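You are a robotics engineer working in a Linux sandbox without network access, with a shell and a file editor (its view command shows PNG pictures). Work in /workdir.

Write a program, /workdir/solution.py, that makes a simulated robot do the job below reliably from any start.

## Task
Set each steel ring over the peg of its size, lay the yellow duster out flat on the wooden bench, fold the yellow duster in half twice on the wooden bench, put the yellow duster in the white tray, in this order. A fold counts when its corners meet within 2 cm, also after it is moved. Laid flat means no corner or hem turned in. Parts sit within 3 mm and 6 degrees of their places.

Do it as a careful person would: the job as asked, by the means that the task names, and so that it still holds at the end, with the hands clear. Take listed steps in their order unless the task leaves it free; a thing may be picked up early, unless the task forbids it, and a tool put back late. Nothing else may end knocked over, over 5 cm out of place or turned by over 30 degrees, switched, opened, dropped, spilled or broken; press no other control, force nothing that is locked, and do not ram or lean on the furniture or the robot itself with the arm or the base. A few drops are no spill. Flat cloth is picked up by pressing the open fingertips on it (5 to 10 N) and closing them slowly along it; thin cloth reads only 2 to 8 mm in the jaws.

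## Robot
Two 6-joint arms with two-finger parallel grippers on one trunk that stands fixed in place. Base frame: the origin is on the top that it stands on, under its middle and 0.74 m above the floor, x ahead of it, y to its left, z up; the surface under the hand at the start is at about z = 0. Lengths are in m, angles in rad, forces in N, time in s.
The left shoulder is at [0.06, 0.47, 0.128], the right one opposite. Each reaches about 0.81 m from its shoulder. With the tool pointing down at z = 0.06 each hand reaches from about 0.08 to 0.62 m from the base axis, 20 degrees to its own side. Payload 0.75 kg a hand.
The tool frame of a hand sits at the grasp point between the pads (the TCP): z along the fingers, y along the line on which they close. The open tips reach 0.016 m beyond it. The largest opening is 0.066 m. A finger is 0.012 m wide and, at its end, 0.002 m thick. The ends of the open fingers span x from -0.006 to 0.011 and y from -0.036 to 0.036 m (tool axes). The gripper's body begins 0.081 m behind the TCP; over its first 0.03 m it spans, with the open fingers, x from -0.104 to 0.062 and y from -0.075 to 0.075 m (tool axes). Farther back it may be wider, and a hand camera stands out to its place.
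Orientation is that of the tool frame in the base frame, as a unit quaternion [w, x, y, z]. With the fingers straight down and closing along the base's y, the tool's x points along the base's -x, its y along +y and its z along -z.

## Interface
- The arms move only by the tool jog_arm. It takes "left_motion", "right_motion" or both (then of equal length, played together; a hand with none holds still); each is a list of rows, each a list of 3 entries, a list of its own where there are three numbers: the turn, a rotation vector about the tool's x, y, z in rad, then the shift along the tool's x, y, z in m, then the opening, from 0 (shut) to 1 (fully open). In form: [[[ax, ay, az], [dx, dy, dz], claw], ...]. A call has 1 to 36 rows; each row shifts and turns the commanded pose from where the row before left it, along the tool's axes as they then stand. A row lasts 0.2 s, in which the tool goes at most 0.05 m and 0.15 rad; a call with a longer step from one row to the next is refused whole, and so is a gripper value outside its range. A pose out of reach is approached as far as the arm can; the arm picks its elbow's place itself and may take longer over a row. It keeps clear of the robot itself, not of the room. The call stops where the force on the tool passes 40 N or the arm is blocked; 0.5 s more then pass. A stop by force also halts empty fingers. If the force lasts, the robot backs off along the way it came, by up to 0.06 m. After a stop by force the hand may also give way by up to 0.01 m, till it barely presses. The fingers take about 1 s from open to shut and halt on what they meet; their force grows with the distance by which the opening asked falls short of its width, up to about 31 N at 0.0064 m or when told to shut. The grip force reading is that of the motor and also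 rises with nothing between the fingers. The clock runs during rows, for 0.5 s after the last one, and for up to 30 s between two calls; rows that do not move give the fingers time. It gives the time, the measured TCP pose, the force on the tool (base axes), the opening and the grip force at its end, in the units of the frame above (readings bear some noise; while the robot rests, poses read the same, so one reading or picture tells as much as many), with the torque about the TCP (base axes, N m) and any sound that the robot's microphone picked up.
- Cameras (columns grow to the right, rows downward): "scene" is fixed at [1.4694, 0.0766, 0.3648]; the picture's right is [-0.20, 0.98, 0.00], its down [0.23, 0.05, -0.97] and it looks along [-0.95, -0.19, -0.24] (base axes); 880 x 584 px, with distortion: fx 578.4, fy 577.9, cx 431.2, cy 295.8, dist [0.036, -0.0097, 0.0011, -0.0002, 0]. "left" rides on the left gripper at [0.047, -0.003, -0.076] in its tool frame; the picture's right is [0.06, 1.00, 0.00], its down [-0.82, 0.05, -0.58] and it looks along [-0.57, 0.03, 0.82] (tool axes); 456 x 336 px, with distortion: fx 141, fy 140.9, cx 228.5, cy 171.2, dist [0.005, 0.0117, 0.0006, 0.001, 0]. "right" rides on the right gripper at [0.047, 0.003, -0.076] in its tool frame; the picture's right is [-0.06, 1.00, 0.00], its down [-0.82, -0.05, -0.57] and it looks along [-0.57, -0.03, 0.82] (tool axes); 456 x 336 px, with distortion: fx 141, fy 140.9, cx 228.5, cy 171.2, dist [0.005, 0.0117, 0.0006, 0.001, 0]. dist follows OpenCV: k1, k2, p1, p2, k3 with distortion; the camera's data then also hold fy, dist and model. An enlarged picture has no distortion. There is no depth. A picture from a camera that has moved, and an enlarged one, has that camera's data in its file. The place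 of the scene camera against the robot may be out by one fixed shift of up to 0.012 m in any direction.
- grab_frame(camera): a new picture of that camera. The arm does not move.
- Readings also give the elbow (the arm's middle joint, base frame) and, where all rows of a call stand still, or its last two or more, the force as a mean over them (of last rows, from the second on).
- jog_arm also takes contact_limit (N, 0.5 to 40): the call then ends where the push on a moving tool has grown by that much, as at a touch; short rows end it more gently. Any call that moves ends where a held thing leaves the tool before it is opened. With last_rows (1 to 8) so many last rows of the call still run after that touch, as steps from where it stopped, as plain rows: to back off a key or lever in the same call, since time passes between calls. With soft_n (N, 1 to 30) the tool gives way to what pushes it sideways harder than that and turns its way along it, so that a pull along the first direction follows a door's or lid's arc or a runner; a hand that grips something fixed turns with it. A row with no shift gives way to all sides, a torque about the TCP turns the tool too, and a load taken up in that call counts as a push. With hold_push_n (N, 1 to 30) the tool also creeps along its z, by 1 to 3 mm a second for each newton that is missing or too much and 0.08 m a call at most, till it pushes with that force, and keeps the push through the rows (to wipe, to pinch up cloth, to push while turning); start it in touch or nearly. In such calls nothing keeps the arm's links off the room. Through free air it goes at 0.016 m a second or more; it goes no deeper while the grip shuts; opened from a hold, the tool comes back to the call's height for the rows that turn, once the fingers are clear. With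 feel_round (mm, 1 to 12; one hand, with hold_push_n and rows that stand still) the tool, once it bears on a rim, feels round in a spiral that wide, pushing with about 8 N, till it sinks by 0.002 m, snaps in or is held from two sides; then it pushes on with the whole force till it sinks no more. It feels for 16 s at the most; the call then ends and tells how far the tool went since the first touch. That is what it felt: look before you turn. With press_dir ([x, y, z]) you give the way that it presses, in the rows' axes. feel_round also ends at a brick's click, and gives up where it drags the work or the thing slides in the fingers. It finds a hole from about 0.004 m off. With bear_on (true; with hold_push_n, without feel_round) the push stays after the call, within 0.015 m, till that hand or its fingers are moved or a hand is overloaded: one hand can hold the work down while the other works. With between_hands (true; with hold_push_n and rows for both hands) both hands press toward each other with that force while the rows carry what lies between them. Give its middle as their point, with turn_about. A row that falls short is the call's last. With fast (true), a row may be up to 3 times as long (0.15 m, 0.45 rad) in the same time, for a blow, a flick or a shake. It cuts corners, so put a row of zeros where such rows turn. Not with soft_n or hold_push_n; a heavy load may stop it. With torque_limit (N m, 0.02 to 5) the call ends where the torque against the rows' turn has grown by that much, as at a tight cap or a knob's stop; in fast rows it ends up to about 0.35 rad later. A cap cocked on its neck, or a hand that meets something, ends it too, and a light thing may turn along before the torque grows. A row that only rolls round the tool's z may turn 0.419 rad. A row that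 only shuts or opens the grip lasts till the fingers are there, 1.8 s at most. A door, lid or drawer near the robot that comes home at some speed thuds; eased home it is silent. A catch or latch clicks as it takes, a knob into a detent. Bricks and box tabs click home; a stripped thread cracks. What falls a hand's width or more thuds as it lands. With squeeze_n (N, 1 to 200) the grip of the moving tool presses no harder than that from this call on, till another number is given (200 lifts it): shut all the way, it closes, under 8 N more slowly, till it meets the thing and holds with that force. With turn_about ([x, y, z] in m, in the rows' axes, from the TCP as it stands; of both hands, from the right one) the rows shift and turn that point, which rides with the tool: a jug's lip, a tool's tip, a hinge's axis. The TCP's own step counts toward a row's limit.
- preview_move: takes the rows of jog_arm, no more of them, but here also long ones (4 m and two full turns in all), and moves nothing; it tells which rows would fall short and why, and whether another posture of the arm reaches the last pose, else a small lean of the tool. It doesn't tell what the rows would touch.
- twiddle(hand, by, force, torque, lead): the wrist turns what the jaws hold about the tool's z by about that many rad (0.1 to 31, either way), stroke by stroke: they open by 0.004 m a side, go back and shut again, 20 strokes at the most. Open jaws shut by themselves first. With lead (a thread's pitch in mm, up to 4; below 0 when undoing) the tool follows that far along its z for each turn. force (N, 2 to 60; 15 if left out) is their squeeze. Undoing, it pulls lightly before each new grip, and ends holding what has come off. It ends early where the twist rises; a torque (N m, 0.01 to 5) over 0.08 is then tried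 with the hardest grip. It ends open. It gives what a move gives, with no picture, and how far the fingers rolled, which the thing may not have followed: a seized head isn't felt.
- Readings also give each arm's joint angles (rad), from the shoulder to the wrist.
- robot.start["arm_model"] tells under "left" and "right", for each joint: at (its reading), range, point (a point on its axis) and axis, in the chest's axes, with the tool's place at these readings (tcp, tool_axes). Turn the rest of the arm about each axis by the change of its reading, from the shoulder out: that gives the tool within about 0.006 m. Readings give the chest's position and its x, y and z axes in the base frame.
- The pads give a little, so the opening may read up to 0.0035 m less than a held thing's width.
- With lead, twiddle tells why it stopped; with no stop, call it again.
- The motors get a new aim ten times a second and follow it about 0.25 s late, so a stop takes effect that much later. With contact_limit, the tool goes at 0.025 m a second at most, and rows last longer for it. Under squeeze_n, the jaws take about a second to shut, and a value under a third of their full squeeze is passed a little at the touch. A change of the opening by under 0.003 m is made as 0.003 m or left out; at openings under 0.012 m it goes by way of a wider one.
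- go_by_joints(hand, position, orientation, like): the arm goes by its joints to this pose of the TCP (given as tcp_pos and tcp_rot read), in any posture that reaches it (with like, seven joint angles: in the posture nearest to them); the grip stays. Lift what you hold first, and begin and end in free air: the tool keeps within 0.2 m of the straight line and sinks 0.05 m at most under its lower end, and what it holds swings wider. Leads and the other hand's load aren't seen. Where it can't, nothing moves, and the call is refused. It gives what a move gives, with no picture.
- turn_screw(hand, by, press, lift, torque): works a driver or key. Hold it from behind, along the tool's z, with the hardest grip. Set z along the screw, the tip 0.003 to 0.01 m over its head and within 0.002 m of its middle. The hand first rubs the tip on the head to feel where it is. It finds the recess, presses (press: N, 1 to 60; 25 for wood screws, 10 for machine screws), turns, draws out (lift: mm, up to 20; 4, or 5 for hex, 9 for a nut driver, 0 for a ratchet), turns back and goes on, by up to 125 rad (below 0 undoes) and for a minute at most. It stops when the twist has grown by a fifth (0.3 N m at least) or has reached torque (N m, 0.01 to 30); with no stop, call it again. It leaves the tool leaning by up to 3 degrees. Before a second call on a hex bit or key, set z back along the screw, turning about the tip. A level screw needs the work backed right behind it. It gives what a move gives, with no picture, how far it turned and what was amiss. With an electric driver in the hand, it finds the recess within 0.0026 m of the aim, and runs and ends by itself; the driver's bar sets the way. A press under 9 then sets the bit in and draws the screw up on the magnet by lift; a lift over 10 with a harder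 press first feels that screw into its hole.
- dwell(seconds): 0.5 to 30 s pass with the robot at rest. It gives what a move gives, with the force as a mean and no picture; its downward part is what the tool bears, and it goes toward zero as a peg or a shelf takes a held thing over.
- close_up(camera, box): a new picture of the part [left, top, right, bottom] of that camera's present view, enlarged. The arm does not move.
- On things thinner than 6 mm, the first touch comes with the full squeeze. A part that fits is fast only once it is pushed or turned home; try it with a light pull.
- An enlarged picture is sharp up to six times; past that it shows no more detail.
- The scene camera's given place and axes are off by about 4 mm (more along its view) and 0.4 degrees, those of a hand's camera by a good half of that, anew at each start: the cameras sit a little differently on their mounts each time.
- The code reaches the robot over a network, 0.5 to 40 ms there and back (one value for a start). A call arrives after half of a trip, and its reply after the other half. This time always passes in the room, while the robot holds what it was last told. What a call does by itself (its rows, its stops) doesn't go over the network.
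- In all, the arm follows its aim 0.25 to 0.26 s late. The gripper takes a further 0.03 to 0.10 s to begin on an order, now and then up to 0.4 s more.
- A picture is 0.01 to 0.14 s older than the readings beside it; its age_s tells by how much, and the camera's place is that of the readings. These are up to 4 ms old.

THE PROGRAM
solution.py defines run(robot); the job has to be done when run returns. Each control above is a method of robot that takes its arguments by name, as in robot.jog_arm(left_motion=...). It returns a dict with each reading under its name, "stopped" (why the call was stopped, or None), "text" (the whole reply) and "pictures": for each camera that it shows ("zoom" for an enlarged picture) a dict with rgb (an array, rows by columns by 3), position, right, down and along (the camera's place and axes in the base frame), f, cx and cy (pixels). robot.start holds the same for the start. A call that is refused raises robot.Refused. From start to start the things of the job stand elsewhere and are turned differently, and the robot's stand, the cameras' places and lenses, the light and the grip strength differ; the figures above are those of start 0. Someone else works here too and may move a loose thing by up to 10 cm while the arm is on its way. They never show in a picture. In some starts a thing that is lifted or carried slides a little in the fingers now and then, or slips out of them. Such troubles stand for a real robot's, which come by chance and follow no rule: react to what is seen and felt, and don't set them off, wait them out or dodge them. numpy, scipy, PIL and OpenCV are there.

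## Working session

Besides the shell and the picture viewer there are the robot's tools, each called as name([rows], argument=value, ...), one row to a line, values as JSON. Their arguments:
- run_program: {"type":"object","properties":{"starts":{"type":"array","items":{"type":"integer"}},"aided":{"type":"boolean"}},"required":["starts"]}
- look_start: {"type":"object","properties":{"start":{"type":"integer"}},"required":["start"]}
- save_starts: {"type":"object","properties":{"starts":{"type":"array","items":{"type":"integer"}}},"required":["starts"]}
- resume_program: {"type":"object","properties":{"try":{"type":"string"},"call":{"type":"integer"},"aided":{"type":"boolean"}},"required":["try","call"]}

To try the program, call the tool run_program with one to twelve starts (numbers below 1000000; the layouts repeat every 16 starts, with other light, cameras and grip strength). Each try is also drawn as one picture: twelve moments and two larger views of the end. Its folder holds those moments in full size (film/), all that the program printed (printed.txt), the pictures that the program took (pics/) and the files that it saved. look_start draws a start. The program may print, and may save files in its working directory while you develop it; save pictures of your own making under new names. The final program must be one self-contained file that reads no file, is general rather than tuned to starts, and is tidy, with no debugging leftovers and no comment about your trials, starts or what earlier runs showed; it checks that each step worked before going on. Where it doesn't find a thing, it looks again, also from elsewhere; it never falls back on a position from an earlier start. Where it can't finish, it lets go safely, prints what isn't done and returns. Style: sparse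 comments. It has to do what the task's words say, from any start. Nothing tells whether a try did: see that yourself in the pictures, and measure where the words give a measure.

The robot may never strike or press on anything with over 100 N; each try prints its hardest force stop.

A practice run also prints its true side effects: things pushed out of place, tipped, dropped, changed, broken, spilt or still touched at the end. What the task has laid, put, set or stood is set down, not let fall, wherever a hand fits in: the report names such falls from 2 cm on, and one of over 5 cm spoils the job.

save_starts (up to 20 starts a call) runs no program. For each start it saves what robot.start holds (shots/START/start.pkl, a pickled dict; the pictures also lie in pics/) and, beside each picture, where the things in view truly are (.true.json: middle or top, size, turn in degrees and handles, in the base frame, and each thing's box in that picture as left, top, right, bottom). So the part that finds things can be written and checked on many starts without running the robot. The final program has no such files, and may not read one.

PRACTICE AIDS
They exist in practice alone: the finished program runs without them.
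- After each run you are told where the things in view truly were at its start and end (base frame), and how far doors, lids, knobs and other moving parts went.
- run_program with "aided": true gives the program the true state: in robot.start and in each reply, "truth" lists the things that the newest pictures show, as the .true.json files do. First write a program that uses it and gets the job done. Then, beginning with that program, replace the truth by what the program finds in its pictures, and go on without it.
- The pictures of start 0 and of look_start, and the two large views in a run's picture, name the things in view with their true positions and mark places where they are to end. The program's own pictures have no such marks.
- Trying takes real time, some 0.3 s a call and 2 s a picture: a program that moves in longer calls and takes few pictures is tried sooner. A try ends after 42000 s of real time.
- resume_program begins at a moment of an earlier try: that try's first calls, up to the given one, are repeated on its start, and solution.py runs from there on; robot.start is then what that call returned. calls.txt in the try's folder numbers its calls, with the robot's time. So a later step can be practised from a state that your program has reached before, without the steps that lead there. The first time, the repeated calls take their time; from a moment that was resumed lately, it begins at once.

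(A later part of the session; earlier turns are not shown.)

```bash
cd /workdir && ls -ld --time-style=full-iso runs/034_start2* | awk '{print $7,$9}'; sed -n 288,468p src/cloth.py | grep -v '# dev'
```

```text
06:13:01.026649266 runs/034_start224
05:52:36.294604503 runs/034_start225
05:51:43.234602563 runs/034_start226
09:00:16.295016047 runs/034_start227
09:50:54.887127105 runs/034_start228
05:54:07.946607852 runs/034_start229
06:16:51.222657679 runs/034_start230
07:06:37.542766827 runs/034_start231
10:15:22.503180745 runs/034_start232
10:26:33.355205264 runs/034_start233
06:09:13.078640934 runs/034_start234
09:55:16.415136663 runs/034_start235
        steps = list(zip(np.linspace(opening / 2 - 0.004, opening - 0.004, len(openings)), step / np.maximum(openings, 0.028)))
        paths = {hand: [over(hand, corner, forward[hand], depth, lean) for depth, lean in steps] for hand, corner in corners.items()}
        self.press({hand: path[0] for hand, path in paths.items()}, opening, 1 + 2 * self.folds, push)
        for hand, path in paths.items():
            self.depth[hand] = 0.65 * opening
            if not self.folds:
                self.floor[hand] = np.clip(hand.now[2] - path[0][2] - 0.0003, self.floor[hand] - 0.006, self.floor[hand] + 0.002)
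        self.stroke(paths, openings)
        lift = ((0.018, 0.002),) if self.folds else ((0.016, 0.004), (0.05, 0.025))
        self.body.move({hand: [moved(hand.aim, rise * UP + run * corner.inward) for rise, run in lift]
                        for hand, corner in corners.items()}, speed=0.1)

    def gather(self, hand, point, yaw, opening):
        """Pinches up what lies under the open fingers."""
        pose = tips_at(hand, point, yaw, give=TILT)
        self.body.alone(hand, moved(pose, 0.06 * UP), 0.1)
        self.press({hand: pose}, opening, 4, 8.0 * (point[2] < PEG_TOP))
        self.stroke({hand: [pose] * 11}, np.linspace(opening, 0.0, 11))
        self.body.shift(hand, 0.06 * UP, speed=0.08)
        if hand.width < HOLDS:
            raise Trouble("the duster cannot be pinched there")

    def set_down(self, poses, outward, style):
        """Lowers what the hands hold to just over {hand: pose}, opens them and tips the raised edge over outward."""
        body = self.body
        lift, legs = style
        poses = {hand: moved(pose, (lift + self.floor[hand]) * UP - 0.55 * lift * outward[hand]) for hand, pose in poses.items()}
        self.follow([{hand: moved(pose, 0.012 * UP) for hand, pose in poses.items()}], speed=0.12)
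        self.follow([{hand: moved(pose, (hand.aim - hand.now)[:3]) for hand, pose in poses.items()}], speed=0.08)
        body.move({hand: hand.aim for hand in poses}, grip=0.014 + max(hand.width for hand in poses))
        legs = [{hand: moved(hand.aim, run * outward[hand] + rise * UP) for hand in poses} for run, rise in legs]
        body.move({hand: [leg[hand] for leg in legs] for hand in poses}, speed=0.08)

    def iron(self, hand, corner):
        """Pins the duster with one finger, skims the other out over a corner and presses its tip flat."""
        steps = [(width, -0.035) for width in np.linspace(0.012, 0.055, 7)]
        for width in (0.058, 0.063):
            steps += 2 * [(width, -0.035)] + 3 * [(width, 0.06)]
        pin = np.clip(corner.flaw / 500 + 0.018, 0.068, 0.09)
        path = [over(hand, corner, level(hand.bearing(corner.tip)), pin - width / 2, lean) for width, lean in steps]
        self.bring(hand, moved(path[0], 0.04 * UP), 0.07, grip=steps[0][0])
        self.press({hand: path[0]}, steps[0][0], 1 + 2 * self.folds, 5.0)
        self.stroke({hand: path}, [width for width, lean in steps])
        self.body.shift(hand, 0.05 * UP, speed=0.1)

    def spread(self, sheet):
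        left, right = self.body.hands
        folded, self.folds = self.folds, 0
        if folded:
            self.lays = 0
        pairs, free = [], [corner for corner in sheet.corners if not self.ground(corner.tip)]
        limit = 6.5 if self.held else 4.8
        for ours, theirs in permutations(free, 2):
            hem, length = unit(ours.tip - theirs.tip), norm(ours.tip - theirs.tip)
            facing = min((theirs.edges @ hem).max(), (ours.edges @ -hem).max())
            again = self.held and max(norm(ours.tip - self.held[0]), norm(theirs.tip - self.held[1])) < 0.06
            if 0.24 < length < 0.31 and hem[1] > -0.1 and facing > 0.9 and max(ours.flaw, theirs.flaw) < limit and not again:
                cost = ours.flaw + theirs.flaw + 100 * max(0.0, SIDE - 0.005 - length) + 2 * (1 - hem[1]) - 4 * (ours.tip + theirs.tip)[0]
                if (max(strain(left, ours, -hem), strain(right, theirs, hem)) < 0.6
                        and room(left.balls(over(left, ours, -hem, 0.03)), right.balls(over(right, theirs, hem, 0.03))) > 0.01):
                    pairs.append((cost, ours, theirs))
        self.held = None
        if pairs and self.failures < 2 and not folded:
            self.lay_again(*min(pairs, key=lambda pair: pair[0])[1:], 0.055)
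            return
        hung_by, self.hung_by = self.hung_by, None
        toward = level(left.bearing(sheet.middle))
        corners = [corner for corner in free if strain(left, corner, toward) < 0.5 and corner.flaw < 9]
        if not corners or folded or self.failures % 3 == 2 or self.in_tray(sheet.outline, 0.03).any():
            self.shake_out(sheet)
            return

        def cost(corner):
            reach = max(0.0, norm(corner.tip - left.shoulder) - 0.42)
            diagonal = norm(sheet.outline - corner.tip).max() > 0.36
            remote = 15 * norm(corner.tip - sheet.middle) if hung_by is None else 70 * norm(corner.tip - hung_by)
            return corner.flaw + 30 * reach - 5 * diagonal - remote

        corner = min(corners, key=cost)
        aside = corner.flaw < 4 and sheet.area > 0.36 and not self.failures
        self.take({left: corner}, {left: toward}, *((0.042, 0.05) if aside else (0.036,)))
        self.trail(left)
        self.open_up()

    def lay_again(self, ours, theirs, slack):
        left, right = self.body.hands
        hem = unit(ours.tip - theirs.tip)
        seen = self.take({left: ours, right: theirs}, {left: -hem, right: hem})
        self.lay_out(norm(seen[left].tip - seen[right].tip) + slack)

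    def shake_out(self, sheet):
        """Hangs the duster up by its middle, so that a corner comes to show."""
        point = sheet.deepest(self.ground)
        hand = self.body.left if norm((point - self.body.left.shoulder)[:2]) < 0.62 else self.body.right
        self.gather(hand, point, hand.bearing(point), 0.055)
        if self.in_tray(sheet.outline, 0.03).any():
            self.follow([{hand: tips_at(hand, at(point, 0.33), hand.aim[3])}])
        self.trail(hand)
        self.let_go()

    def open_up(self):
        """Takes the corner that trails from the left hand, then its neighbour, and lays the duster out."""
        body, (left, right) = self.body, self.body.hands
        spot = at(left.tips, 0.0) - 0.32 * LEFT
        body.travel({right: right.pose(spot, np.pi / 2, 0.0, eye(0.33, 0.1), give=BOTH)}, grip=JAW)
        sheet = Sheet(body.picture(right, spot, 1.8), spot, 0.24)
        corner = min(sheet.corners, key=lambda corner: corner.flaw - 70 * norm(corner.tip - left.tips), default=None)
        forward = level(0.5)
        if corner is None or norm(corner.tip - left.tips) < 0.27 or strain(right, self.handle(right, corner, forward), forward) > 0.6:
            self.let_go()
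            return
        corner = self.take({right: corner}, {right: forward})[right]
        self.hung_by = None
        width = min(0.375, norm(corner.tip - left.tips) - 0.012)
        yaw = np.clip(right.aim[3], -0.3, 0.8)
        self.drape(width, min(0.26, SIDE ** 2 / (width + 0.03) - 0.011), {left: (-1.2, -1.57), right: (yaw, yaw)})
        body.move({left: left.aim}, grip=0.03)

        spot = self.spot = np.array([0.3, self.lane, 0.0])
        sheet = Sheet(self.look(spot, 0.42), spot, 0.25)
        held = at(right.tips, 0.0)
        corners = [corner for corner in sheet.corners if 0.19 < norm(corner.tip - held) < 0.3 and corner.tip[0] > NEAR + 0.09]
        corner = min(corners, key=lambda corner: corner.flaw - 30 * corner.tip[0], default=None)
        if corner is None:
            raise Trouble("no second corner shows")
        corner = self.take({left: corner}, {left: unit(held - corner.tip)})[left]
        self.lay_out(norm(corner.tip - held) + 0.073)

    def trail(self, hand):
        """Lets the duster hang from one hand and draws it out on the bench, so that a corner trails."""
        yaw = -hand.sign * np.pi / 2
        start = hand.tips
        path = [((start[0] + 0.27) / 2, start[1], 0.2, 0.3), (0.27, -0.11 * hand.sign, 0.425, 1.0), (0.26, -0.125 * hand.sign, 0.4, 1.0),
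                (0.25, 0.02 * hand.sign, 0.34, 0.7), (0.25, 0.2 * hand.sign, 0.19, 0.5), (0.25, 0.38 * hand.sign, 0.04, 0.4)]
        if hand is self.body.right:
            path = path[:3] + [(0.25, 0.0, 0.2, 0.5), (0.25, -0.1, 0.04, 0.3)]
        self.follow([{hand: tips_at(hand, point[:3], yaw, point[3])} for point in path], speed=0.2)
        self.hung_by = at(hand.tips, 0.0)
        self.spot = self.hung_by - 0.13 * hand.sign * LEFT

    def drape(self, width, length, yaws):
        """Hangs the duster between the hands and draws it down on the bench toward the robot."""
        def both(x, z, share, tilt):
            return {hand: tips_at(hand, (x, self.lane + hand.sign * width / 2, z + sags[hand] * (1 - share) * x / start),
                                  np.interp(share, (0, 1), yaws[hand]), tilt * abs(np.sin(yaws[hand][0]))) for hand in yaws}

        knee = NEAR + length - 0.07
        start, sags = knee + 0.24, dict.fromkeys(yaws, 0.0)
        middle = np.mean([hand.tips[0] for hand in yaws])
        self.follow([both((middle + 0.35) / 2, 0.16, 0, 0.3), both(knee + 0.05, length + 0.06, 0, 0.7),
                     both(start, length + 0.05, 0, 0.9)], hold=1)
        sags = self.sags()
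        self.follow([both(start - 0.01, length + 0.013, 0, 0.9), both(knee + 0.06, length - 0.018, 0, 0.75),
                     both(knee, length - 0.047, 0.15, 0.65), both((knee + NEAR) / 2 + 0.01, length / 2 - 0.005, 0.55, 0.4),
                     both(NEAR + 0.025, 0.035, 1, 0.1)], speed=0.15)

    def lay_out(self, hem):
        """Lays the duster out from two corners with at most that much hem between them."""
        left, right = self.body.hands
        inset = sum(self.depth.values()) / np.sqrt(2)
        width = min(SIDE - 0.002, hem) - inset
        self.drape(width, SIDE - 0.007, {left: (-1.15, -2.3), right: (1.15, 2.3)})
        corners = {hand: Corner((NEAR, self.lane + hand.sign * (width + inset) / 2), [AHEAD, -hand.sign * LEFT]) for hand in (left, right)}
        self.set_down({hand: tips_at(hand, corner.tip + self.depth[hand] * corner.inward, across(hand, corner, -hand.sign * LEFT))
                       for hand, corner in corners.items()},
                      {hand: -corner.inward for hand, corner in corners.items()}, TOPPLE)
```

View /workdir/runs/034_start228/film.png

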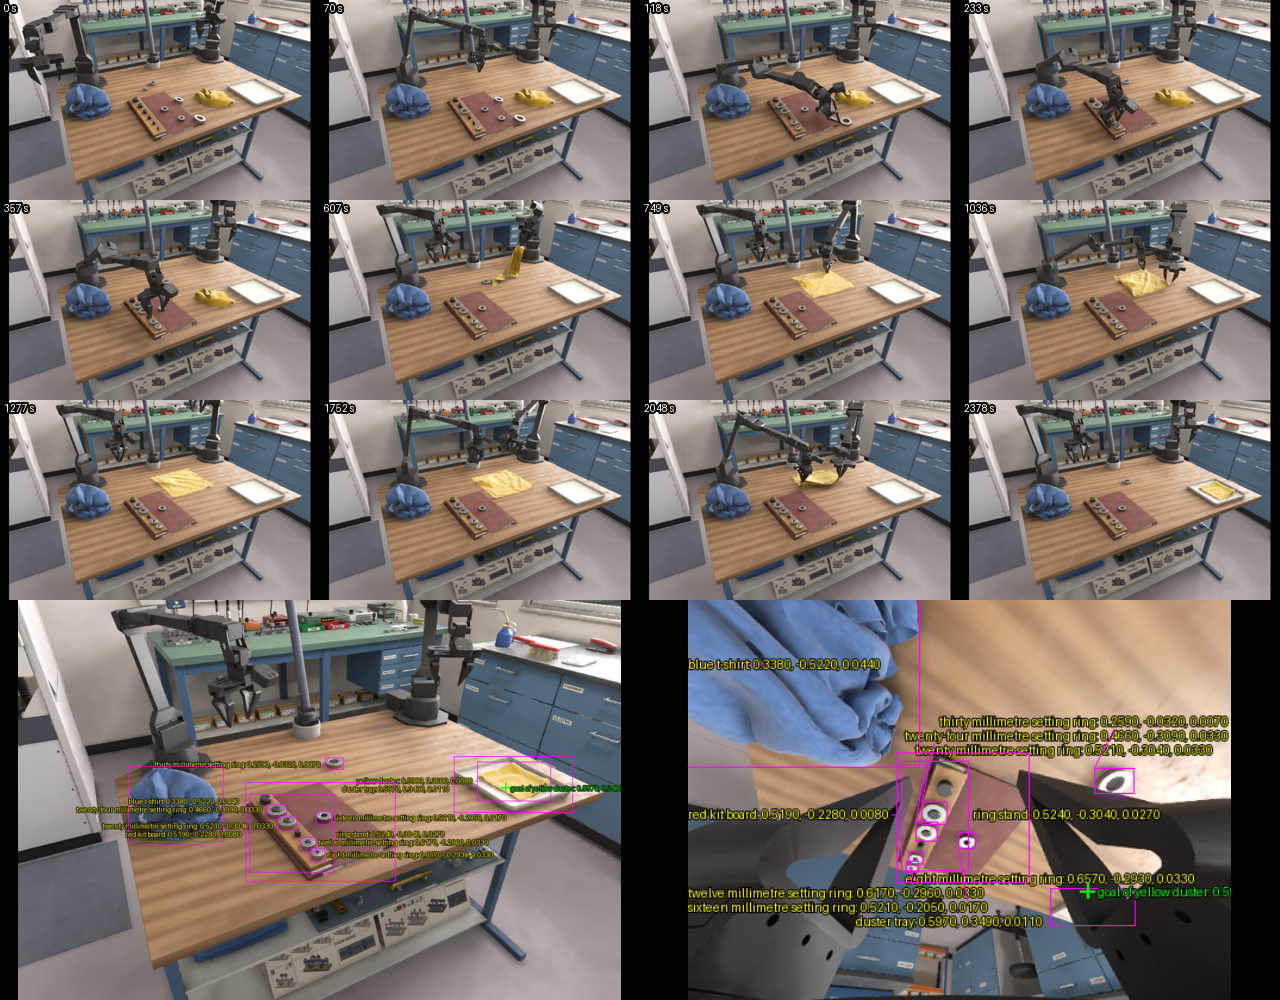

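```bash
cd /workdir && cat > exp/cs.py <<'E'
import sys, glob, json, os, numpy as np, cv2
def times(run):
    return {int(l.split()[0]): (float(l.split()[1]), l.split()[3]) for l in open(f'{run}/calls.txt') if l[0].isdigit()}
def pics(run):
    return sorted(glob.glob(f'{run}/pics/*_zoom.png'), key=lambda p: int(os.path.basename(p).split('_')[0]))
def sheet(run, files, out, w=213, cols=6):
    tiles = []
    for p in files:
        im = cv2.imread(p); h = int(w * 336 / 456)
        im = cv2.resize(im, (w, h), interpolation=cv2.INTER_AREA)
        cv2.putText(im, os.path.basename(p).split('_')[0], (2, 14), 0, 0.5, (255, 0, 0), 2)
        tiles.append(im)
    while len(tiles) % cols: tiles.append(0 * tiles[0])
    cv2.imwrite(out, np.vstack([np.hstack(tiles[i:i + cols]) for i in range(0, len(tiles), cols)]))
if __name__ == '__main__':
    run = glob.glob(f'runs/{sys.argv[1]}')[0]
    f = pics(run)
    if ',' in sys.argv[2]:
        want = [int(x) for x in sys.argv[2].split(',') if x]; f = [p for p in f if int(os.path.basename(p).split('_')[0]) in want]
    else:
        a, b = map(int, sys.argv[2].split('-')); f = [p for p in f if a <= int(os.path.basename(p).split('_')[0]) <= b]
    cols = int(sys.argv[3]) if len(sys.argv) > 3 else 6
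    sheet(run, f, '/tmp/cs.png', 1280 // cols, cols); print(len(f))
E
ls runs/034_start228/pics | sed -n '1,16p'; cat runs/034_start228/pics/002_zoom.json 2>/dev/null; python3 - <<'E'
import sys; sys.path.insert(0,'exp')
from cs import *
run='runs/034_start228'; T=times(run)
cu=[k for k,v in T.items() if v[1]=='close_up']
f=pics(run); print(len(cu), len(f), f[:3])
E
```

```text
000_left.json
000_left.png
000_right.json
000_right.png
000_scene.json
000_scene.png
002_zoom.json
002_zoom.png
003_zoom.json
003_zoom.png
004_zoom.json
004_zoom.png
005_zoom.json
005_zoom.png
006_zoom.json
006_zoom.png
{"position": [0.5044, -0.3486, 0.335], "right": [-0.9425, 0.3343, 0.0017], "down": [0.2546, 0.7145, 0.6516], "along": [0.2166, 0.6146, -0.7585], "f": 200.1, "cx": 227.3, "cy": 236.4, "age_s": 0.036}297 297 ['runs/034_start228/pics/002_zoom.png', 'runs/034_start228/pics/003_zoom.png', 'runs/034_start228/pics/004_zoom.png']
```

```bash
cd /workdir && python3 exp/cs.py 034_start228 40-300 8 && awk '$1>=40 && $1<=300 && $4=="close_up"{printf "%s:%s ",$1,$2}' runs/034_start228/calls.txt; grep -v 'jog_arm$\|close_up$' runs/034_start228/calls.txt | head; grep -v 'jog_arm$\|close_up$' runs/034_start234/calls.txt | head
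```

```text
40
40:28.0 47:36.9 54:43.0 56:46.9 65:58.1 75:67.3 77:70.5 78:70.8 80:73.0 87:83.2 99:94.9 101:97.3 109:105.4 117:112.7 119:115.4 134:134.4 135:134.7 137:136.1 144:145.6 152:153.3 162:167.2 163:167.3 165:169.9 174:179.7 175:179.9 176:180.1 177:180.4 178:180.7 179:180.9 181:184.3 182:184.6 184:186.6 196:199.3 208:211.8 220:226.0 232:238.7 244:252.5 256:264.6 266:275.8 276:285.9 286:297.6 296:307.3 133 134.4 s go_by_joints
195 199.3 s go_by_joints
207 211.8 s go_by_joints
219 226.0 s go_by_joints
231 238.7 s go_by_joints
243 252.5 s go_by_joints
255 264.6 s go_by_joints
265 275.8 s go_by_joints
275 285.9 s go_by_joints
285 297.6 s go_by_joints
218 231.2 s go_by_joints
306 347.9 s go_by_joints
317 360.9 s go_by_joints
330 375.2 s go_by_joints
344 390.8 s go_by_joints
358 405.6 s go_by_joints
372 421.0 s go_by_joints
386 437.3 s go_by_joints
549 626.9 s go_by_joints
625 748.7 s go_by_joints
```

View /tmp/cs.png

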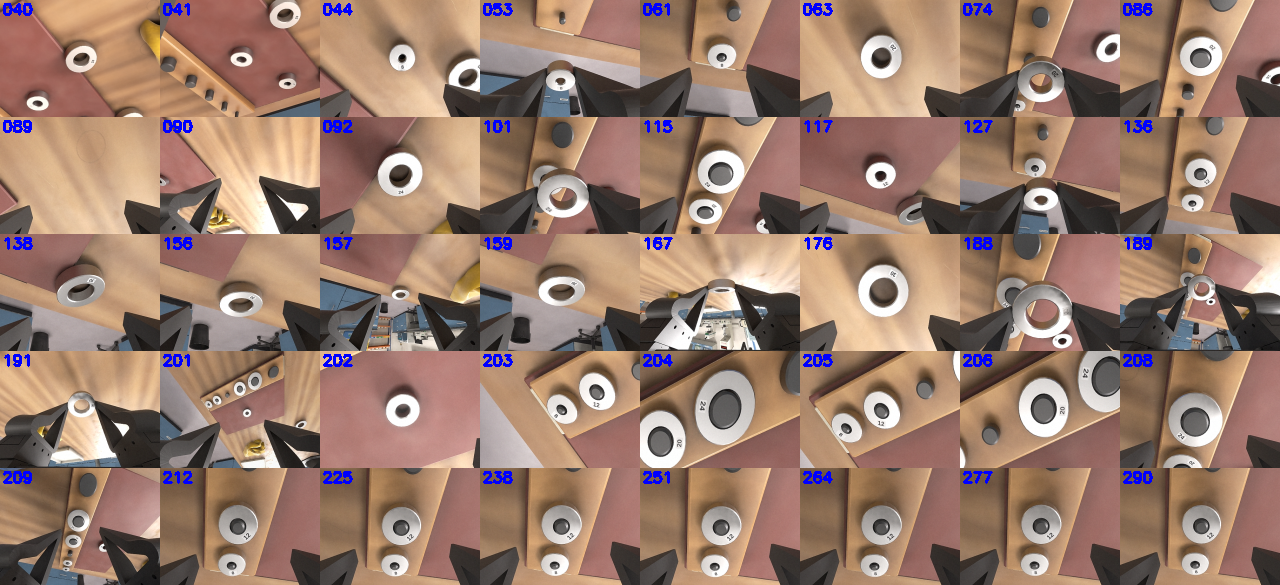

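```bash
cd /workdir && python3 exp/cs.py 034_start234 125-420 9; ls runs/034_start234/film; awk '$1>=130 && $1<=320 {printf "%s:%s%s ",$1,$2,substr($4,1,1)}' runs/034_start234/calls.txt
```

```text
98
00_0s.png
01_40s.png
02_76s.png
03_112s.png
04_157s.png
05_226s.png
06_285s.png
07_395s.png
08_544s.png
09_674s.png
10_790s.png
11_909s.png
130:125.1j 131:126.0j 132:127.3j 133:127.3c 134:130.1j 135:130.1c 136:131.8j 137:132.5j 138:133.4j 139:134.1j 140:135.7j 141:136.7j 142:138.9j 143:138.9c 144:140.6j 145:141.5j 146:143.0j 147:143.9j 148:145.4j 149:146.3j 150:147.1j 151:147.8j 152:148.5j 153:149.4j 154:150.7j 155:150.7c 156:153.8j 157:153.8c 158:154.0c 159:157.5j 160:157.5c 161:157.6c 162:157.9c 163:160.6j 164:160.6c 165:160.8c 166:163.4j 167:163.4c 168:166.6j 169:166.6c 170:166.8c 171:169.9j 172:169.9c 173:170.0c 174:170.3c 175:170.5c 176:173.4j 177:173.4c 178:173.6c 179:173.8c 180:174.0c 181:176.6j 182:183.1j 183:183.1c 184:183.4c 185:185.5j 186:190.4j 187:193.0j 188:193.0c 189:193.1c 190:196.7j 191:196.7c 192:196.8c 193:197.1c 194:199.8j 195:199.8c 196:199.9c 197:202.5j 198:202.5c 199:206.2j 200:206.2c 201:206.3c 202:209.5j 203:209.5c 204:209.6c 205:209.9c 206:210.1c 207:213.1j 208:213.1c 209:213.2c 210:213.5c 211:213.7c 212:216.8j 213:222.9j 214:222.9c 215:223.1c 216:225.5j 217:230.4j 218:231.2g 219:233.8j 220:233.8c 221:234.0c 222:235.4j 223:235.4c 224:235.6c 225:238.8j 226:238.8c 227:238.9c 228:242.4j 229:242.4c 230:242.6c 231:245.4j 232:245.4c 233:245.5c 234:248.1j 235:248.1c 236:251.3j 237:251.3c 238:251.5c 239:254.8j 240:261.3j 241:261.4c 242:261.6c 243:263.7j 244:268.6j 245:271.6j 246:271.6c 247:271.7c 248:275.2j 249:275.2c 250:275.4c 251:278.2j 252:278.2c 253:278.3c 254:281.2j 255:281.2c 256:281.4c 257:284.6j 258:284.6c 259:284.7c 260:288.3j 261:288.3c 262:288.4c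 263:291.3j 264:291.3c 265:291.5c 266:294.1j 267:294.1c 268:294.2c 269:297.7j 270:297.7c 271:297.8c 272:301.0j 273:307.6j 274:307.6c 275:307.8c 276:310.0j 277:314.9j 278:317.9j 279:317.9c 280:318.0c 281:321.5j 282:321.5c 283:321.6c 284:324.4j 285:324.4c 286:324.5c 287:327.0j 288:327.0c 289:327.1c 290:330.5j 291:330.5c 292:330.6c 293:330.8c 294:334.4j 295:334.4c 296:336.2j 297:337.1j 298:338.3j 299:339.1j 300:340.2j 301:341.5j 302:343.0j 303:344.1j 304:345.9j 305:347.2j 306:347.9g 307:347.9c 308:350.1j 309:350.8j 310:352.5j 311:353.4j 312:354.5j 313:355.8j 314:357.3j 315:358.4j 316:360.2j 317:360.9g 318:360.9c 319:362.7j 320:363.8j 
```

View /tmp/cs.png

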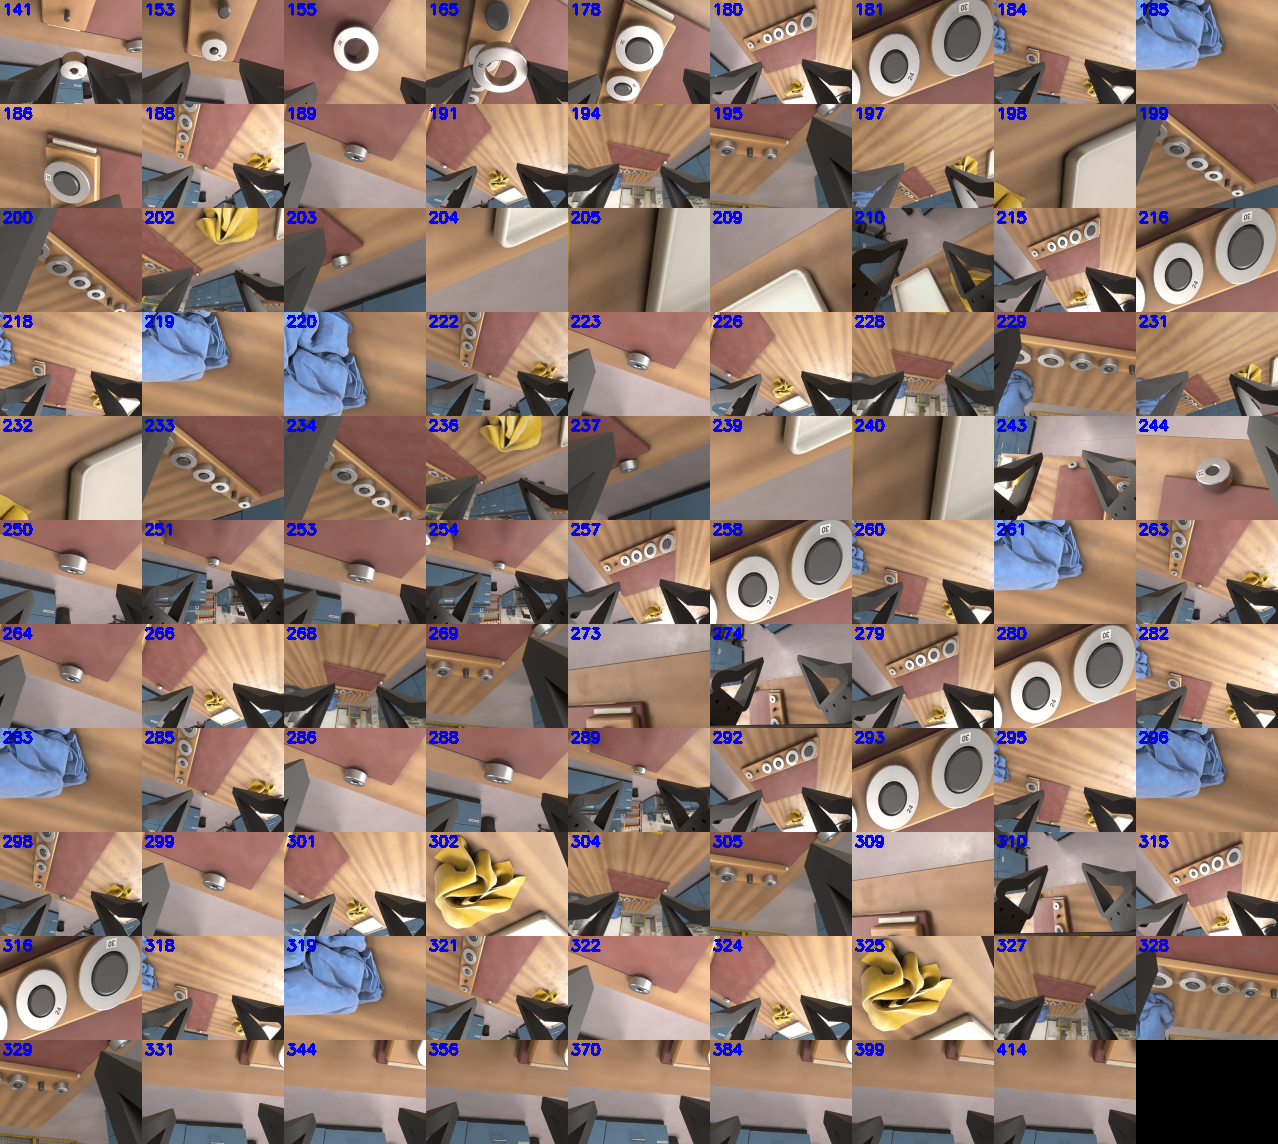

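```bash
cd /workdir && grep -n '^def \|^class \|    def ' src/see.py | tr '\n' ';' | cut -c1-1500; echo; sed -n '/^def spot_rings/,/^def spot_pegs/p' src/see.py | grep -v '# dev'
```

```text
15:class View:;18:    def __init__(self, picture, hand):;30:    def locate(self):;34:    def clear(self, points):;44:    def plan(self, centre, half):;53:    def project(self, points):;57:    def ground(self, pixels, z):;62:    def inside(self, pixels, margin=2):;65:    def pixel(self, point):;70:    def sample(image, pixels):;76:    def grain(self, blur):;83:    def normals(self, points, tangents):;88:    def agreement(self, grain, points, tangents):;93:    def snap(self, model, start, spread, windows):;110:            def misfit(x):;118:def ring_edges(top, lean, bore, sight=None, bias=0.0):;131:class Ring:;132:    def __init__(self, top, lean, bore, score):;139:def fit_ring(view, top, reach, bores, depth=0.008, known=False):;160:    def refine(bore, start, sight, windows):;161:        def model(x):;173:def peaks(score, least, apart):;178:def yellowness(logs):;183:def band(image, inner, outer):;191:def spot_rings(view, centre, half, least=0.34):;203:def peg_top(stand, bore):;208:def fit_peg(view, top, bore, reach):;213:    def model(x):;226:def spot_pegs(view, centre, half, least=3.6):;250:class Mark:;253:    def __init__(self, place, height, leeway):;257:class Survey:;260:    def __init__(self, hands):;264:    def add(self, view, mark, point, along=0.0, ranged=False):;268:    def solve(self):;

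def spot_rings(view, centre, half, least=0.34):
    """Places that look like a bright grey band round a hole."""
    places, logs, valid = view.plan(at(centre, THICK + BOARD / 2), half)
    light, warmth = logs.mean(2), logs[..., 0] - logs[..., 2]
    cold = np.percentile(warmth[valid], 85) - warmth
    steel = np.clip((cold - 0.19) / 0.14, 0, 1) * np.clip((light - np.median(light[valid]) + 0.3) / 0.2, 0, 1)
    steel *= valid & (cold < 1.0)
    scores = [band(steel, bore / 2000, outer / 2) - 0.55 * band(steel, 0, bore / 2500)
              - 0.55 * band(steel, outer / 2 + 0.002, outer / 2 + 0.008) for bore, outer in OUTER.items()]
    return [places[index] for index in peaks(np.max(scores, 0) * valid, least, 31)]


def peg_top(stand, bore):
    """A stand is [x, y, z, yaw] of the top of its largest peg."""
    return stand[:3] + PEG_PLACE[bore] * level(stand[3])


def fit_peg(view, top, bore, reach):
    """The place and score of the peg's top that best fits the picture within reach of top."""
    far = ROUND @ unit(at(top - view.pos, 0)) > 0
    tangents = np.cross(UP, ROUND)

    def model(x):
        rim = ROUND * (bore / 2000 - 0.0005 + x[2]) - np.outer(np.where(far, 0.0015, PEG_TOP - SEAT), UP)
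        return at(x, top[2]) + rim, tangents

    step = max(0.0008, reach / 8)
    ticks = np.arange(-reach, reach + 1e-6, step)
    shifts = np.stack(np.meshgrid(ticks, ticks, [0.0]), -1).reshape(-1, 1, 3)
    grain = view.grain(max(1.0, 0.7 * step / view.pixel(top)))
    match = view.agreement(grain, model(at(top, 0))[0] + shifts, tangents).mean(1)
    x, _ = view.snap(model, at(top, 0) + shifts[match.argmax(), 0], np.array([0.003, 0.003, 0.0003]), (0.002, 0.0012, 0.001))
    return at(x, top[2]), view.agreement(view.grain(max(1.0, 0.0005 / view.pixel(top))), *model(x)).mean()


def spot_pegs(view, centre, half, least=3.6):
```

```bash
cd /workdir && sed -n '15,171p' src/see.py | grep -v '# dev' | grep -v '^$'; sed -n '/^class Mark/,$p' src/see.py | grep -v '# dev' | grep -v '^$'
```

```text
class View:
    """An undistorted picture from a hand's camera."""
    def __init__(self, picture, hand):
        self.hand, self.reading, self.opening = hand, hand.reading, hand.width
        self.focal = picture["f"]
        self.middle = np.array([picture["cx"], picture["cy"]])
        axes = Rotation.from_matrix(np.c_[picture["right"], picture["down"], picture["along"]]).as_matrix()
        self.swing = (self.reading[1] @ hand.mount[1]).T @ axes
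        self.locate()
        self.rgb = picture["rgb"]
        self.logs = np.log(cv2.GaussianBlur(self.rgb.astype(np.float32), (0, 0), 0.8) + 6)
        light = np.exp(self.logs).mean(2)
        self.layers = np.dstack([light / np.median(light), 1.5 * (self.logs[..., 0] - self.logs[..., 2])])
    def locate(self):
        self.pos, rot = self.hand.camera(self.reading)
        self.rot = rot @ self.swing
    def clear(self, points):
        """Which points are in the picture and not behind a finger."""
        pos, rot = self.hand.true(*self.reading)
        lens, rays = (self.pos - pos) @ rot, (points - self.pos) @ rot
        near = lens + rays * (lens[0] - 0.012) / np.maximum(-rays[..., :1], 1e-6)
        far = lens + rays / np.maximum(-rays[..., :1] / (lens[0] + 0.007), rays[..., 2:] / (TIP - lens[2]))
        aside = abs(near[..., 1]) - self.opening / 2
        hidden = (near[..., 2] < TIP + 0.004 - 0.4 * np.maximum(0, aside - 0.005)) & (abs(far[..., 1]) > self.opening / 2 - 0.005)
        return self.inside(self.project(points)) & ~hidden
    def plan(self, centre, half):
        """The ground round a point as seen from above: places, log colours and where they are valid."""
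        ticks = np.arange(-half, half + GRID / 2, GRID)
        places = centre + np.stack(np.meshgrid(ticks, ticks, [0.0], indexing="ij"), -1)[:, :, 0]
        valid = self.clear(places)
        if valid.sum() < 100:
            raise Trouble("the camera does not show the place")
        return places, self.sample(self.logs, self.project(places)), valid
    def project(self, points):
        local = (points - self.pos) @ self.rot
        return self.focal * local[..., :2] / np.maximum(local[..., 2:], 1e-3) + self.middle
    def ground(self, pixels, z):
        flat = (pixels - self.middle) / self.focal
        rays = np.concatenate([flat, np.ones_like(flat[..., :1])], -1) @ self.rot.T
        return self.pos + rays * (z - self.pos[2]) / np.minimum(rays[..., 2:], -0.02)
    def inside(self, pixels, margin=2):
        return ((pixels >= margin) & (pixels < np.array(self.rgb.shape[1::-1]) - margin)).all(-1)
    def pixel(self, point):
        """Size of a pixel at the point."""
        return (point - self.pos) @ self.rot[:, 2] / self.focal
    @staticmethod
    def sample(image, pixels):
        flat = pixels.reshape(-1, pixels.shape[-2], 2).astype(np.float32)
        values = np.concatenate([cv2.remap(image, part, None, cv2.INTER_LINEAR, borderMode=cv2.BORDER_REPLICATE)
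                                 for part in np.array_split(flat, len(flat) // 30000 + 1)])
        return values.reshape(pixels.shape[:-1] + image.shape[2:])
    def grain(self, blur):
        """Edge directions as doubled angles, of nearly unit length where an edge is clear."""
        smooth = cv2.GaussianBlur(self.layers, (0, 0), blur)
        slope = (np.gradient(smooth, axis=1) + 1j * np.gradient(smooth, axis=0)) * blur
        field = (slope ** 2).sum(2) / ((abs(slope) ** 2).sum(2) + 0.07 ** 2)
        return np.dstack([field.real, field.imag]).astype(np.float32)
    def normals(self, points, tangents):
        pixels = self.project(points)
        along = unit(self.project(points + 1e-4 * tangents) - pixels)
        return pixels, along[..., ::-1] * [1, -1]
    def agreement(self, grain, points, tangents):
        pixels, across = self.normals(points, tangents)
        doubled = np.stack([across[..., 0] ** 2 - across[..., 1] ** 2, 2 * across[..., 0] * across[..., 1]], -1)
        return (self.sample(grain, pixels) * doubled).sum(-1) * self.inside(pixels)
    def snap(self, model, start, spread, windows):
        """Fits model(x) -> (points, tangents) to the edges nearby; gives x and which points lie on one."""
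        x = np.array(start, float)
        for window in windows:
            points, tangents = model(x)
            pixels, across = self.normals(points, tangents)
            size = self.pixel(points.mean(0))
            span = max(2.5, window / size)
            steps = np.linspace(-span, span, 41)
            profile = self.sample(self.layers, pixels[:, None] + across[:, None] * steps[:, None])
            strength = norm(gaussian_filter1d(profile, 1.5, axis=1, order=1, mode="nearest")) * 20 / span
            peak = (strength * np.exp(-0.7 * (steps / span) ** 2)).argmax(1)
            weight = strength ** 2 * (abs(np.arange(41) - peak[:, None]) <= 3) + 1e-12
            edges = pixels + across * ((weight * steps).sum(1) / weight.sum(1))[:, None]
            seen = self.inside(pixels, 4) & (strength[np.arange(len(peak)), peak] > 0.025) & (abs(peak - 20) < 18)
            noise = max(0.5, 0.12 * span)
            def misfit(x):
                off = ((self.project(model(x)[0]) - edges) * across).sum(1) / noise
                return np.r_[np.sign(off) * np.sqrt(np.log1p(off ** 2)) * seen, (x - start) / spread]
            x = least_squares(misfit, x, x_scale=spread, max_nfev=12).x
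        return x, seen & (abs(misfit(x)[:len(seen)]) < 1.3)
def ring_edges(top, lean, bore, sight=None, bias=0.0):
    """Rims of a ring's upper face, with its chamfers if a line of sight is given; lean is its turn about x and y."""
    axes = turn(np.r_[lean, 0.0])
    spokes, axis = ROUND @ axes.T, axes[:, 2]
    outward = np.r_[spokes, -spokes]
    rims = np.r_[spokes * OUTER[bore] / 2, spokes * bore / 2000] + bias * outward
    if sight is None:
        rims -= CHAMFER * np.r_[0.45 * spokes, -spokes]
    else:
        rims -= CHAMFER * np.where(((outward + axis) @ sight < 0)[:, None], axis, outward)
    return np.asarray(top)[..., None, :] + rims, np.cross(axis, outward)
class Ring:
    def __init__(self, top, lean, bore, score):
        self.top, self.lean, self.bore, self.score = top, lean, bore, score
        self.axis = turn(np.r_[lean, 0.0])[:, 2]
        self.middle = top - self.axis * THICK / 2
        self.tilt = norm(lean)
def fit_ring(view, top, reach, bores, depth=0.008, known=False):
    """The ring whose upper face best fits the picture within reach of top."""
    step = max(0.0013, reach / 9)
    grain = view.grain(max(1.0, 0.7 * step / view.pixel(top)))
    sight = unit(top - view.pos)
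    side = unit(np.cross(sight, level(0.3)))
    ticks = np.arange(-reach, reach + 1e-6, step)
    places = np.array([top + a * side + b * np.cross(sight, side) for a in ticks for b in ticks if np.hypot(a, b) <= reach])
    places = view.ground(view.project(places), top[2])
    tilts = [np.zeros(2)] + [lean * spoke[:2] for lean in (0.28, 0.55) for spoke in ROUND[::4 if lean < 0.4 else 3]]
    tilts = [lean for lean in tilts if not lean.any() or turn(np.r_[lean, 0.0])[:, 2] @ sight < -0.3]
    sight = None if known else sight
    trials = []
    for bore in bores:
        for lean in tilts:
            tops = np.concatenate([places + unit(places - view.pos) * d for d in ((0.0,) if lean.any() else (-depth, 0.0, depth))])
            points, tangents = ring_edges(tops, lean, bore, sight)
            match = view.agreement(grain, points[:, ::2], tangents[::2]).mean(1)
            trials.append((match.max() - 0.1 * norm(lean), bore, np.r_[tops[match.argmax()], lean, 0.0]))
    grain = view.grain(max(1.0, 0.0005 / view.pixel(top)))
    def refine(bore, start, sight, windows):
        def model(x):
            return ring_edges(x[:3], x[3:5], bore, sight, x[5])
        x, _ = view.snap(model, start, np.array([0.006, 0.006, 0.006, 0.15, 0.15, 0.0001]), windows)
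        return Ring(x[:3], x[3:5], bore, view.agreement(grain, *model(x)).mean())
    rings = [refine(bore, start, sight, (0.003, 0.002, 0.0012, 0.001))
             for _, bore, start in sorted(trials, key=lambda trial: -trial[0])[:4]]
    ring = max(rings, key=lambda ring: ring.score - 0.1 * ring.tilt - 4 * abs(ring.top[2] - top[2]))
    face = refine(ring.bore, np.r_[ring.top, ring.lean, 0.0], None, (0.0012, 0.001))
    return Ring(face.top, face.lean, ring.bore, max(ring.score, face.score))
class Mark:
    """A thing that stays in place while it is seen from several sides: [x, y, z, yaw]."""
    def __init__(self, place, height, leeway):
        self.place, self.height, self.leeway = np.array(place, float), height, leeway
class Survey:
    """Learns the arms' errors and the marks' places together from sightings."""
    def __init__(self, hands):
        self.hands = hands
        self.sightings = []
    def add(self, view, mark, point, along=0.0, ranged=False):
        pos, rot = view.hand.camera(view.reading)
        self.sightings.append((view.hand, view.reading, (point - pos) @ rot, mark, along, ranged))
    def solve(self):
        marks = list({id(sighting[3]): sighting[3] for sighting in self.sightings}.values())
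        count = len(ARM_ERRORS)
        for sweep in range(4):
            weights = np.concatenate([1 / ARM_ERRORS] * 2 + [[1, 1, 1 / mark.leeway, 1] for mark in marks])
            misses = np.concatenate([-hand.errors for hand in self.hands]
                                    + [[0, 0, mark.height - mark.place[2], 0] for mark in marks])
            matrix, values, frames = [np.diag(weights)], [weights * misses], {}
            for hand, reading, local, mark, along, ranged in self.sightings:
                if id(reading) not in frames:
                    frames[id(reading)] = hand.camera(reading) + hand.joints(*reading)
                pos, rot, points, axes = frames[id(reading)]
                ray, distance = rot @ unit(local), norm(local)
                point = mark.place[:3] + along * level(mark.place[3])
                slopes = np.zeros((3, len(weights)))
                first, place = count * self.hands.index(hand), 2 * count + 4 * marks.index(mark)
                slopes[:, first:first + count] = np.r_[np.cross(axes, point - points), np.eye(3),
                                                       np.cross(reading[1].T, point - pos), reading[1].T].T
                slopes[:, place:place + 4] = -np.c_[np.eye(3), along * level(mark.place[3] + np.pi / 2)]
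                scale = (np.eye(3) - np.outer(ray, ray)) / (0.0005 + 0.002 * distance)
                scale += np.outer(ray, ray) / (distance * (0.015 if ranged else 1.0))
                miss = scale @ (point - pos - rot @ local)
                trust = 1 / np.sqrt(1 + miss @ miss / (400, 36, 9, 9)[sweep])
                matrix.append(trust * scale @ slopes)
                values.append(trust * miss)
            matrix = np.vstack(matrix)
            change = np.linalg.solve(matrix.T @ matrix, matrix.T @ np.concatenate(values))
            for hand, part in zip(self.hands, change[:2 * count].reshape(2, -1)):
                hand.errors = hand.errors + part
            for mark, part in zip(marks, change[2 * count:].reshape(-1, 4)):
                mark.place = mark.place + part
```

```bash
cd /workdir && sed -n '/    def ease/,$p' src/core.py | grep -v '# dev' | grep -v '^$'; grep -n 'def ' src/core.py | awk -F'def ' '{printf "%s; ", $2}' | cut -c1-2500
```

```text
    def ease(self, goals, tolerance, way=-UP, **options):
        """Arrives at {hand: pose} with each joint's friction taken up for going on that way."""
        leads, backs = {}, {}
        for hand, goal in goals.items():
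            rates = hand.rates(goal)
            onward = np.linalg.solve(rates, [*way, 0, 0, 0])
            ways = np.where(onward < -0.1, -1.0, 1.0)
            leads[hand] = rates @ (ways * PLAY - SAG)
            backs[hand] = -rates @ (2.4 * ways * PLAY + 0.006 * onward)
        for _ in range(3):
            self.move({hand: [goal + leads[hand] + share * backs[hand] for share in (1.2, 0.25)]
                       for hand, goal in goals.items()}, speed=0.14, **options)
            self.move({hand: goal + hand.aim - hand.now for hand, goal in goals.items()}, speed=0.05)
            leads = {hand: hand.aim - hand.now for hand in goals}
            if all(norm((hand.now - goal)[:3] * [1, 1, 0.3]) < tolerance for hand, goal in goals.items()):
                return True
        return False
    def picture(self, hand, point, zoom):
        """An enlarged picture from the hand's camera, centred on the point as far as it can be."""
        pos, rot = hand.camera(hand.reading)
        local = (point - pos) @ rot
        size = np.array(hand.lens["rgb"].shape[1::-1])
        middle = hand.lens["f"] * local[:2] / max(local[2], 0.01) + [hand.lens["cx"], hand.lens["cy"]]
        corner = np.clip(middle - size / zoom / 2, 0, size - size / zoom)
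        box = np.r_[corner, corner + size / zoom].astype(int).tolist()
        reply = self.robot.close_up(camera=hand.side, box=box)
        return View(reply["pictures"]["zoom"], hand)
turn(vector):; turn_of(matrix):; norm(v):; unit(v):; limited(v, length):; wrap(angle):; heading(v):; level(angle):; at(point, z):; moved(pose, shift):; axes_of(pose):; eye(distance, angle=0.09):; room(ours, theirs):; __init__(self, side, start):; read(self, reply):; joints(self, pos, rot):; true(self, pos, rot):; as_read(self, pose):; pose_of(self, reading):; now(self):; aim(self):; tips(self):; rest(self):; camera(self, reading):; bearing(self, point):; reaches(self, pose, spare=0.012):; pose(self, point, yaw=None, tilt=0.0, spot=(0.0, 0.0, 0.0), spare=0.012, roll=0.0, give=TILT):; balls(self, pose):; rates(self, pose):; row(self, pose, grip):; __init__(self, robot):; other(self, hand):; note(self, reply):; play(self, tracks, **options):; anchor(self, hand, pose, like):; move(self, goals, speed=0.22, grip=None, hold=0, **options):; shift(self, hand, shift, **options):; rise(self, hand, z):; turns(self, legs):; travel(self, goals, height=0.09, **options):; raised(pose):; alone(self, hand, goal, height, **options):; ease(self, goals, tolerance, way=-UP, **options):; picture(self, hand, point, zoom):; 
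```

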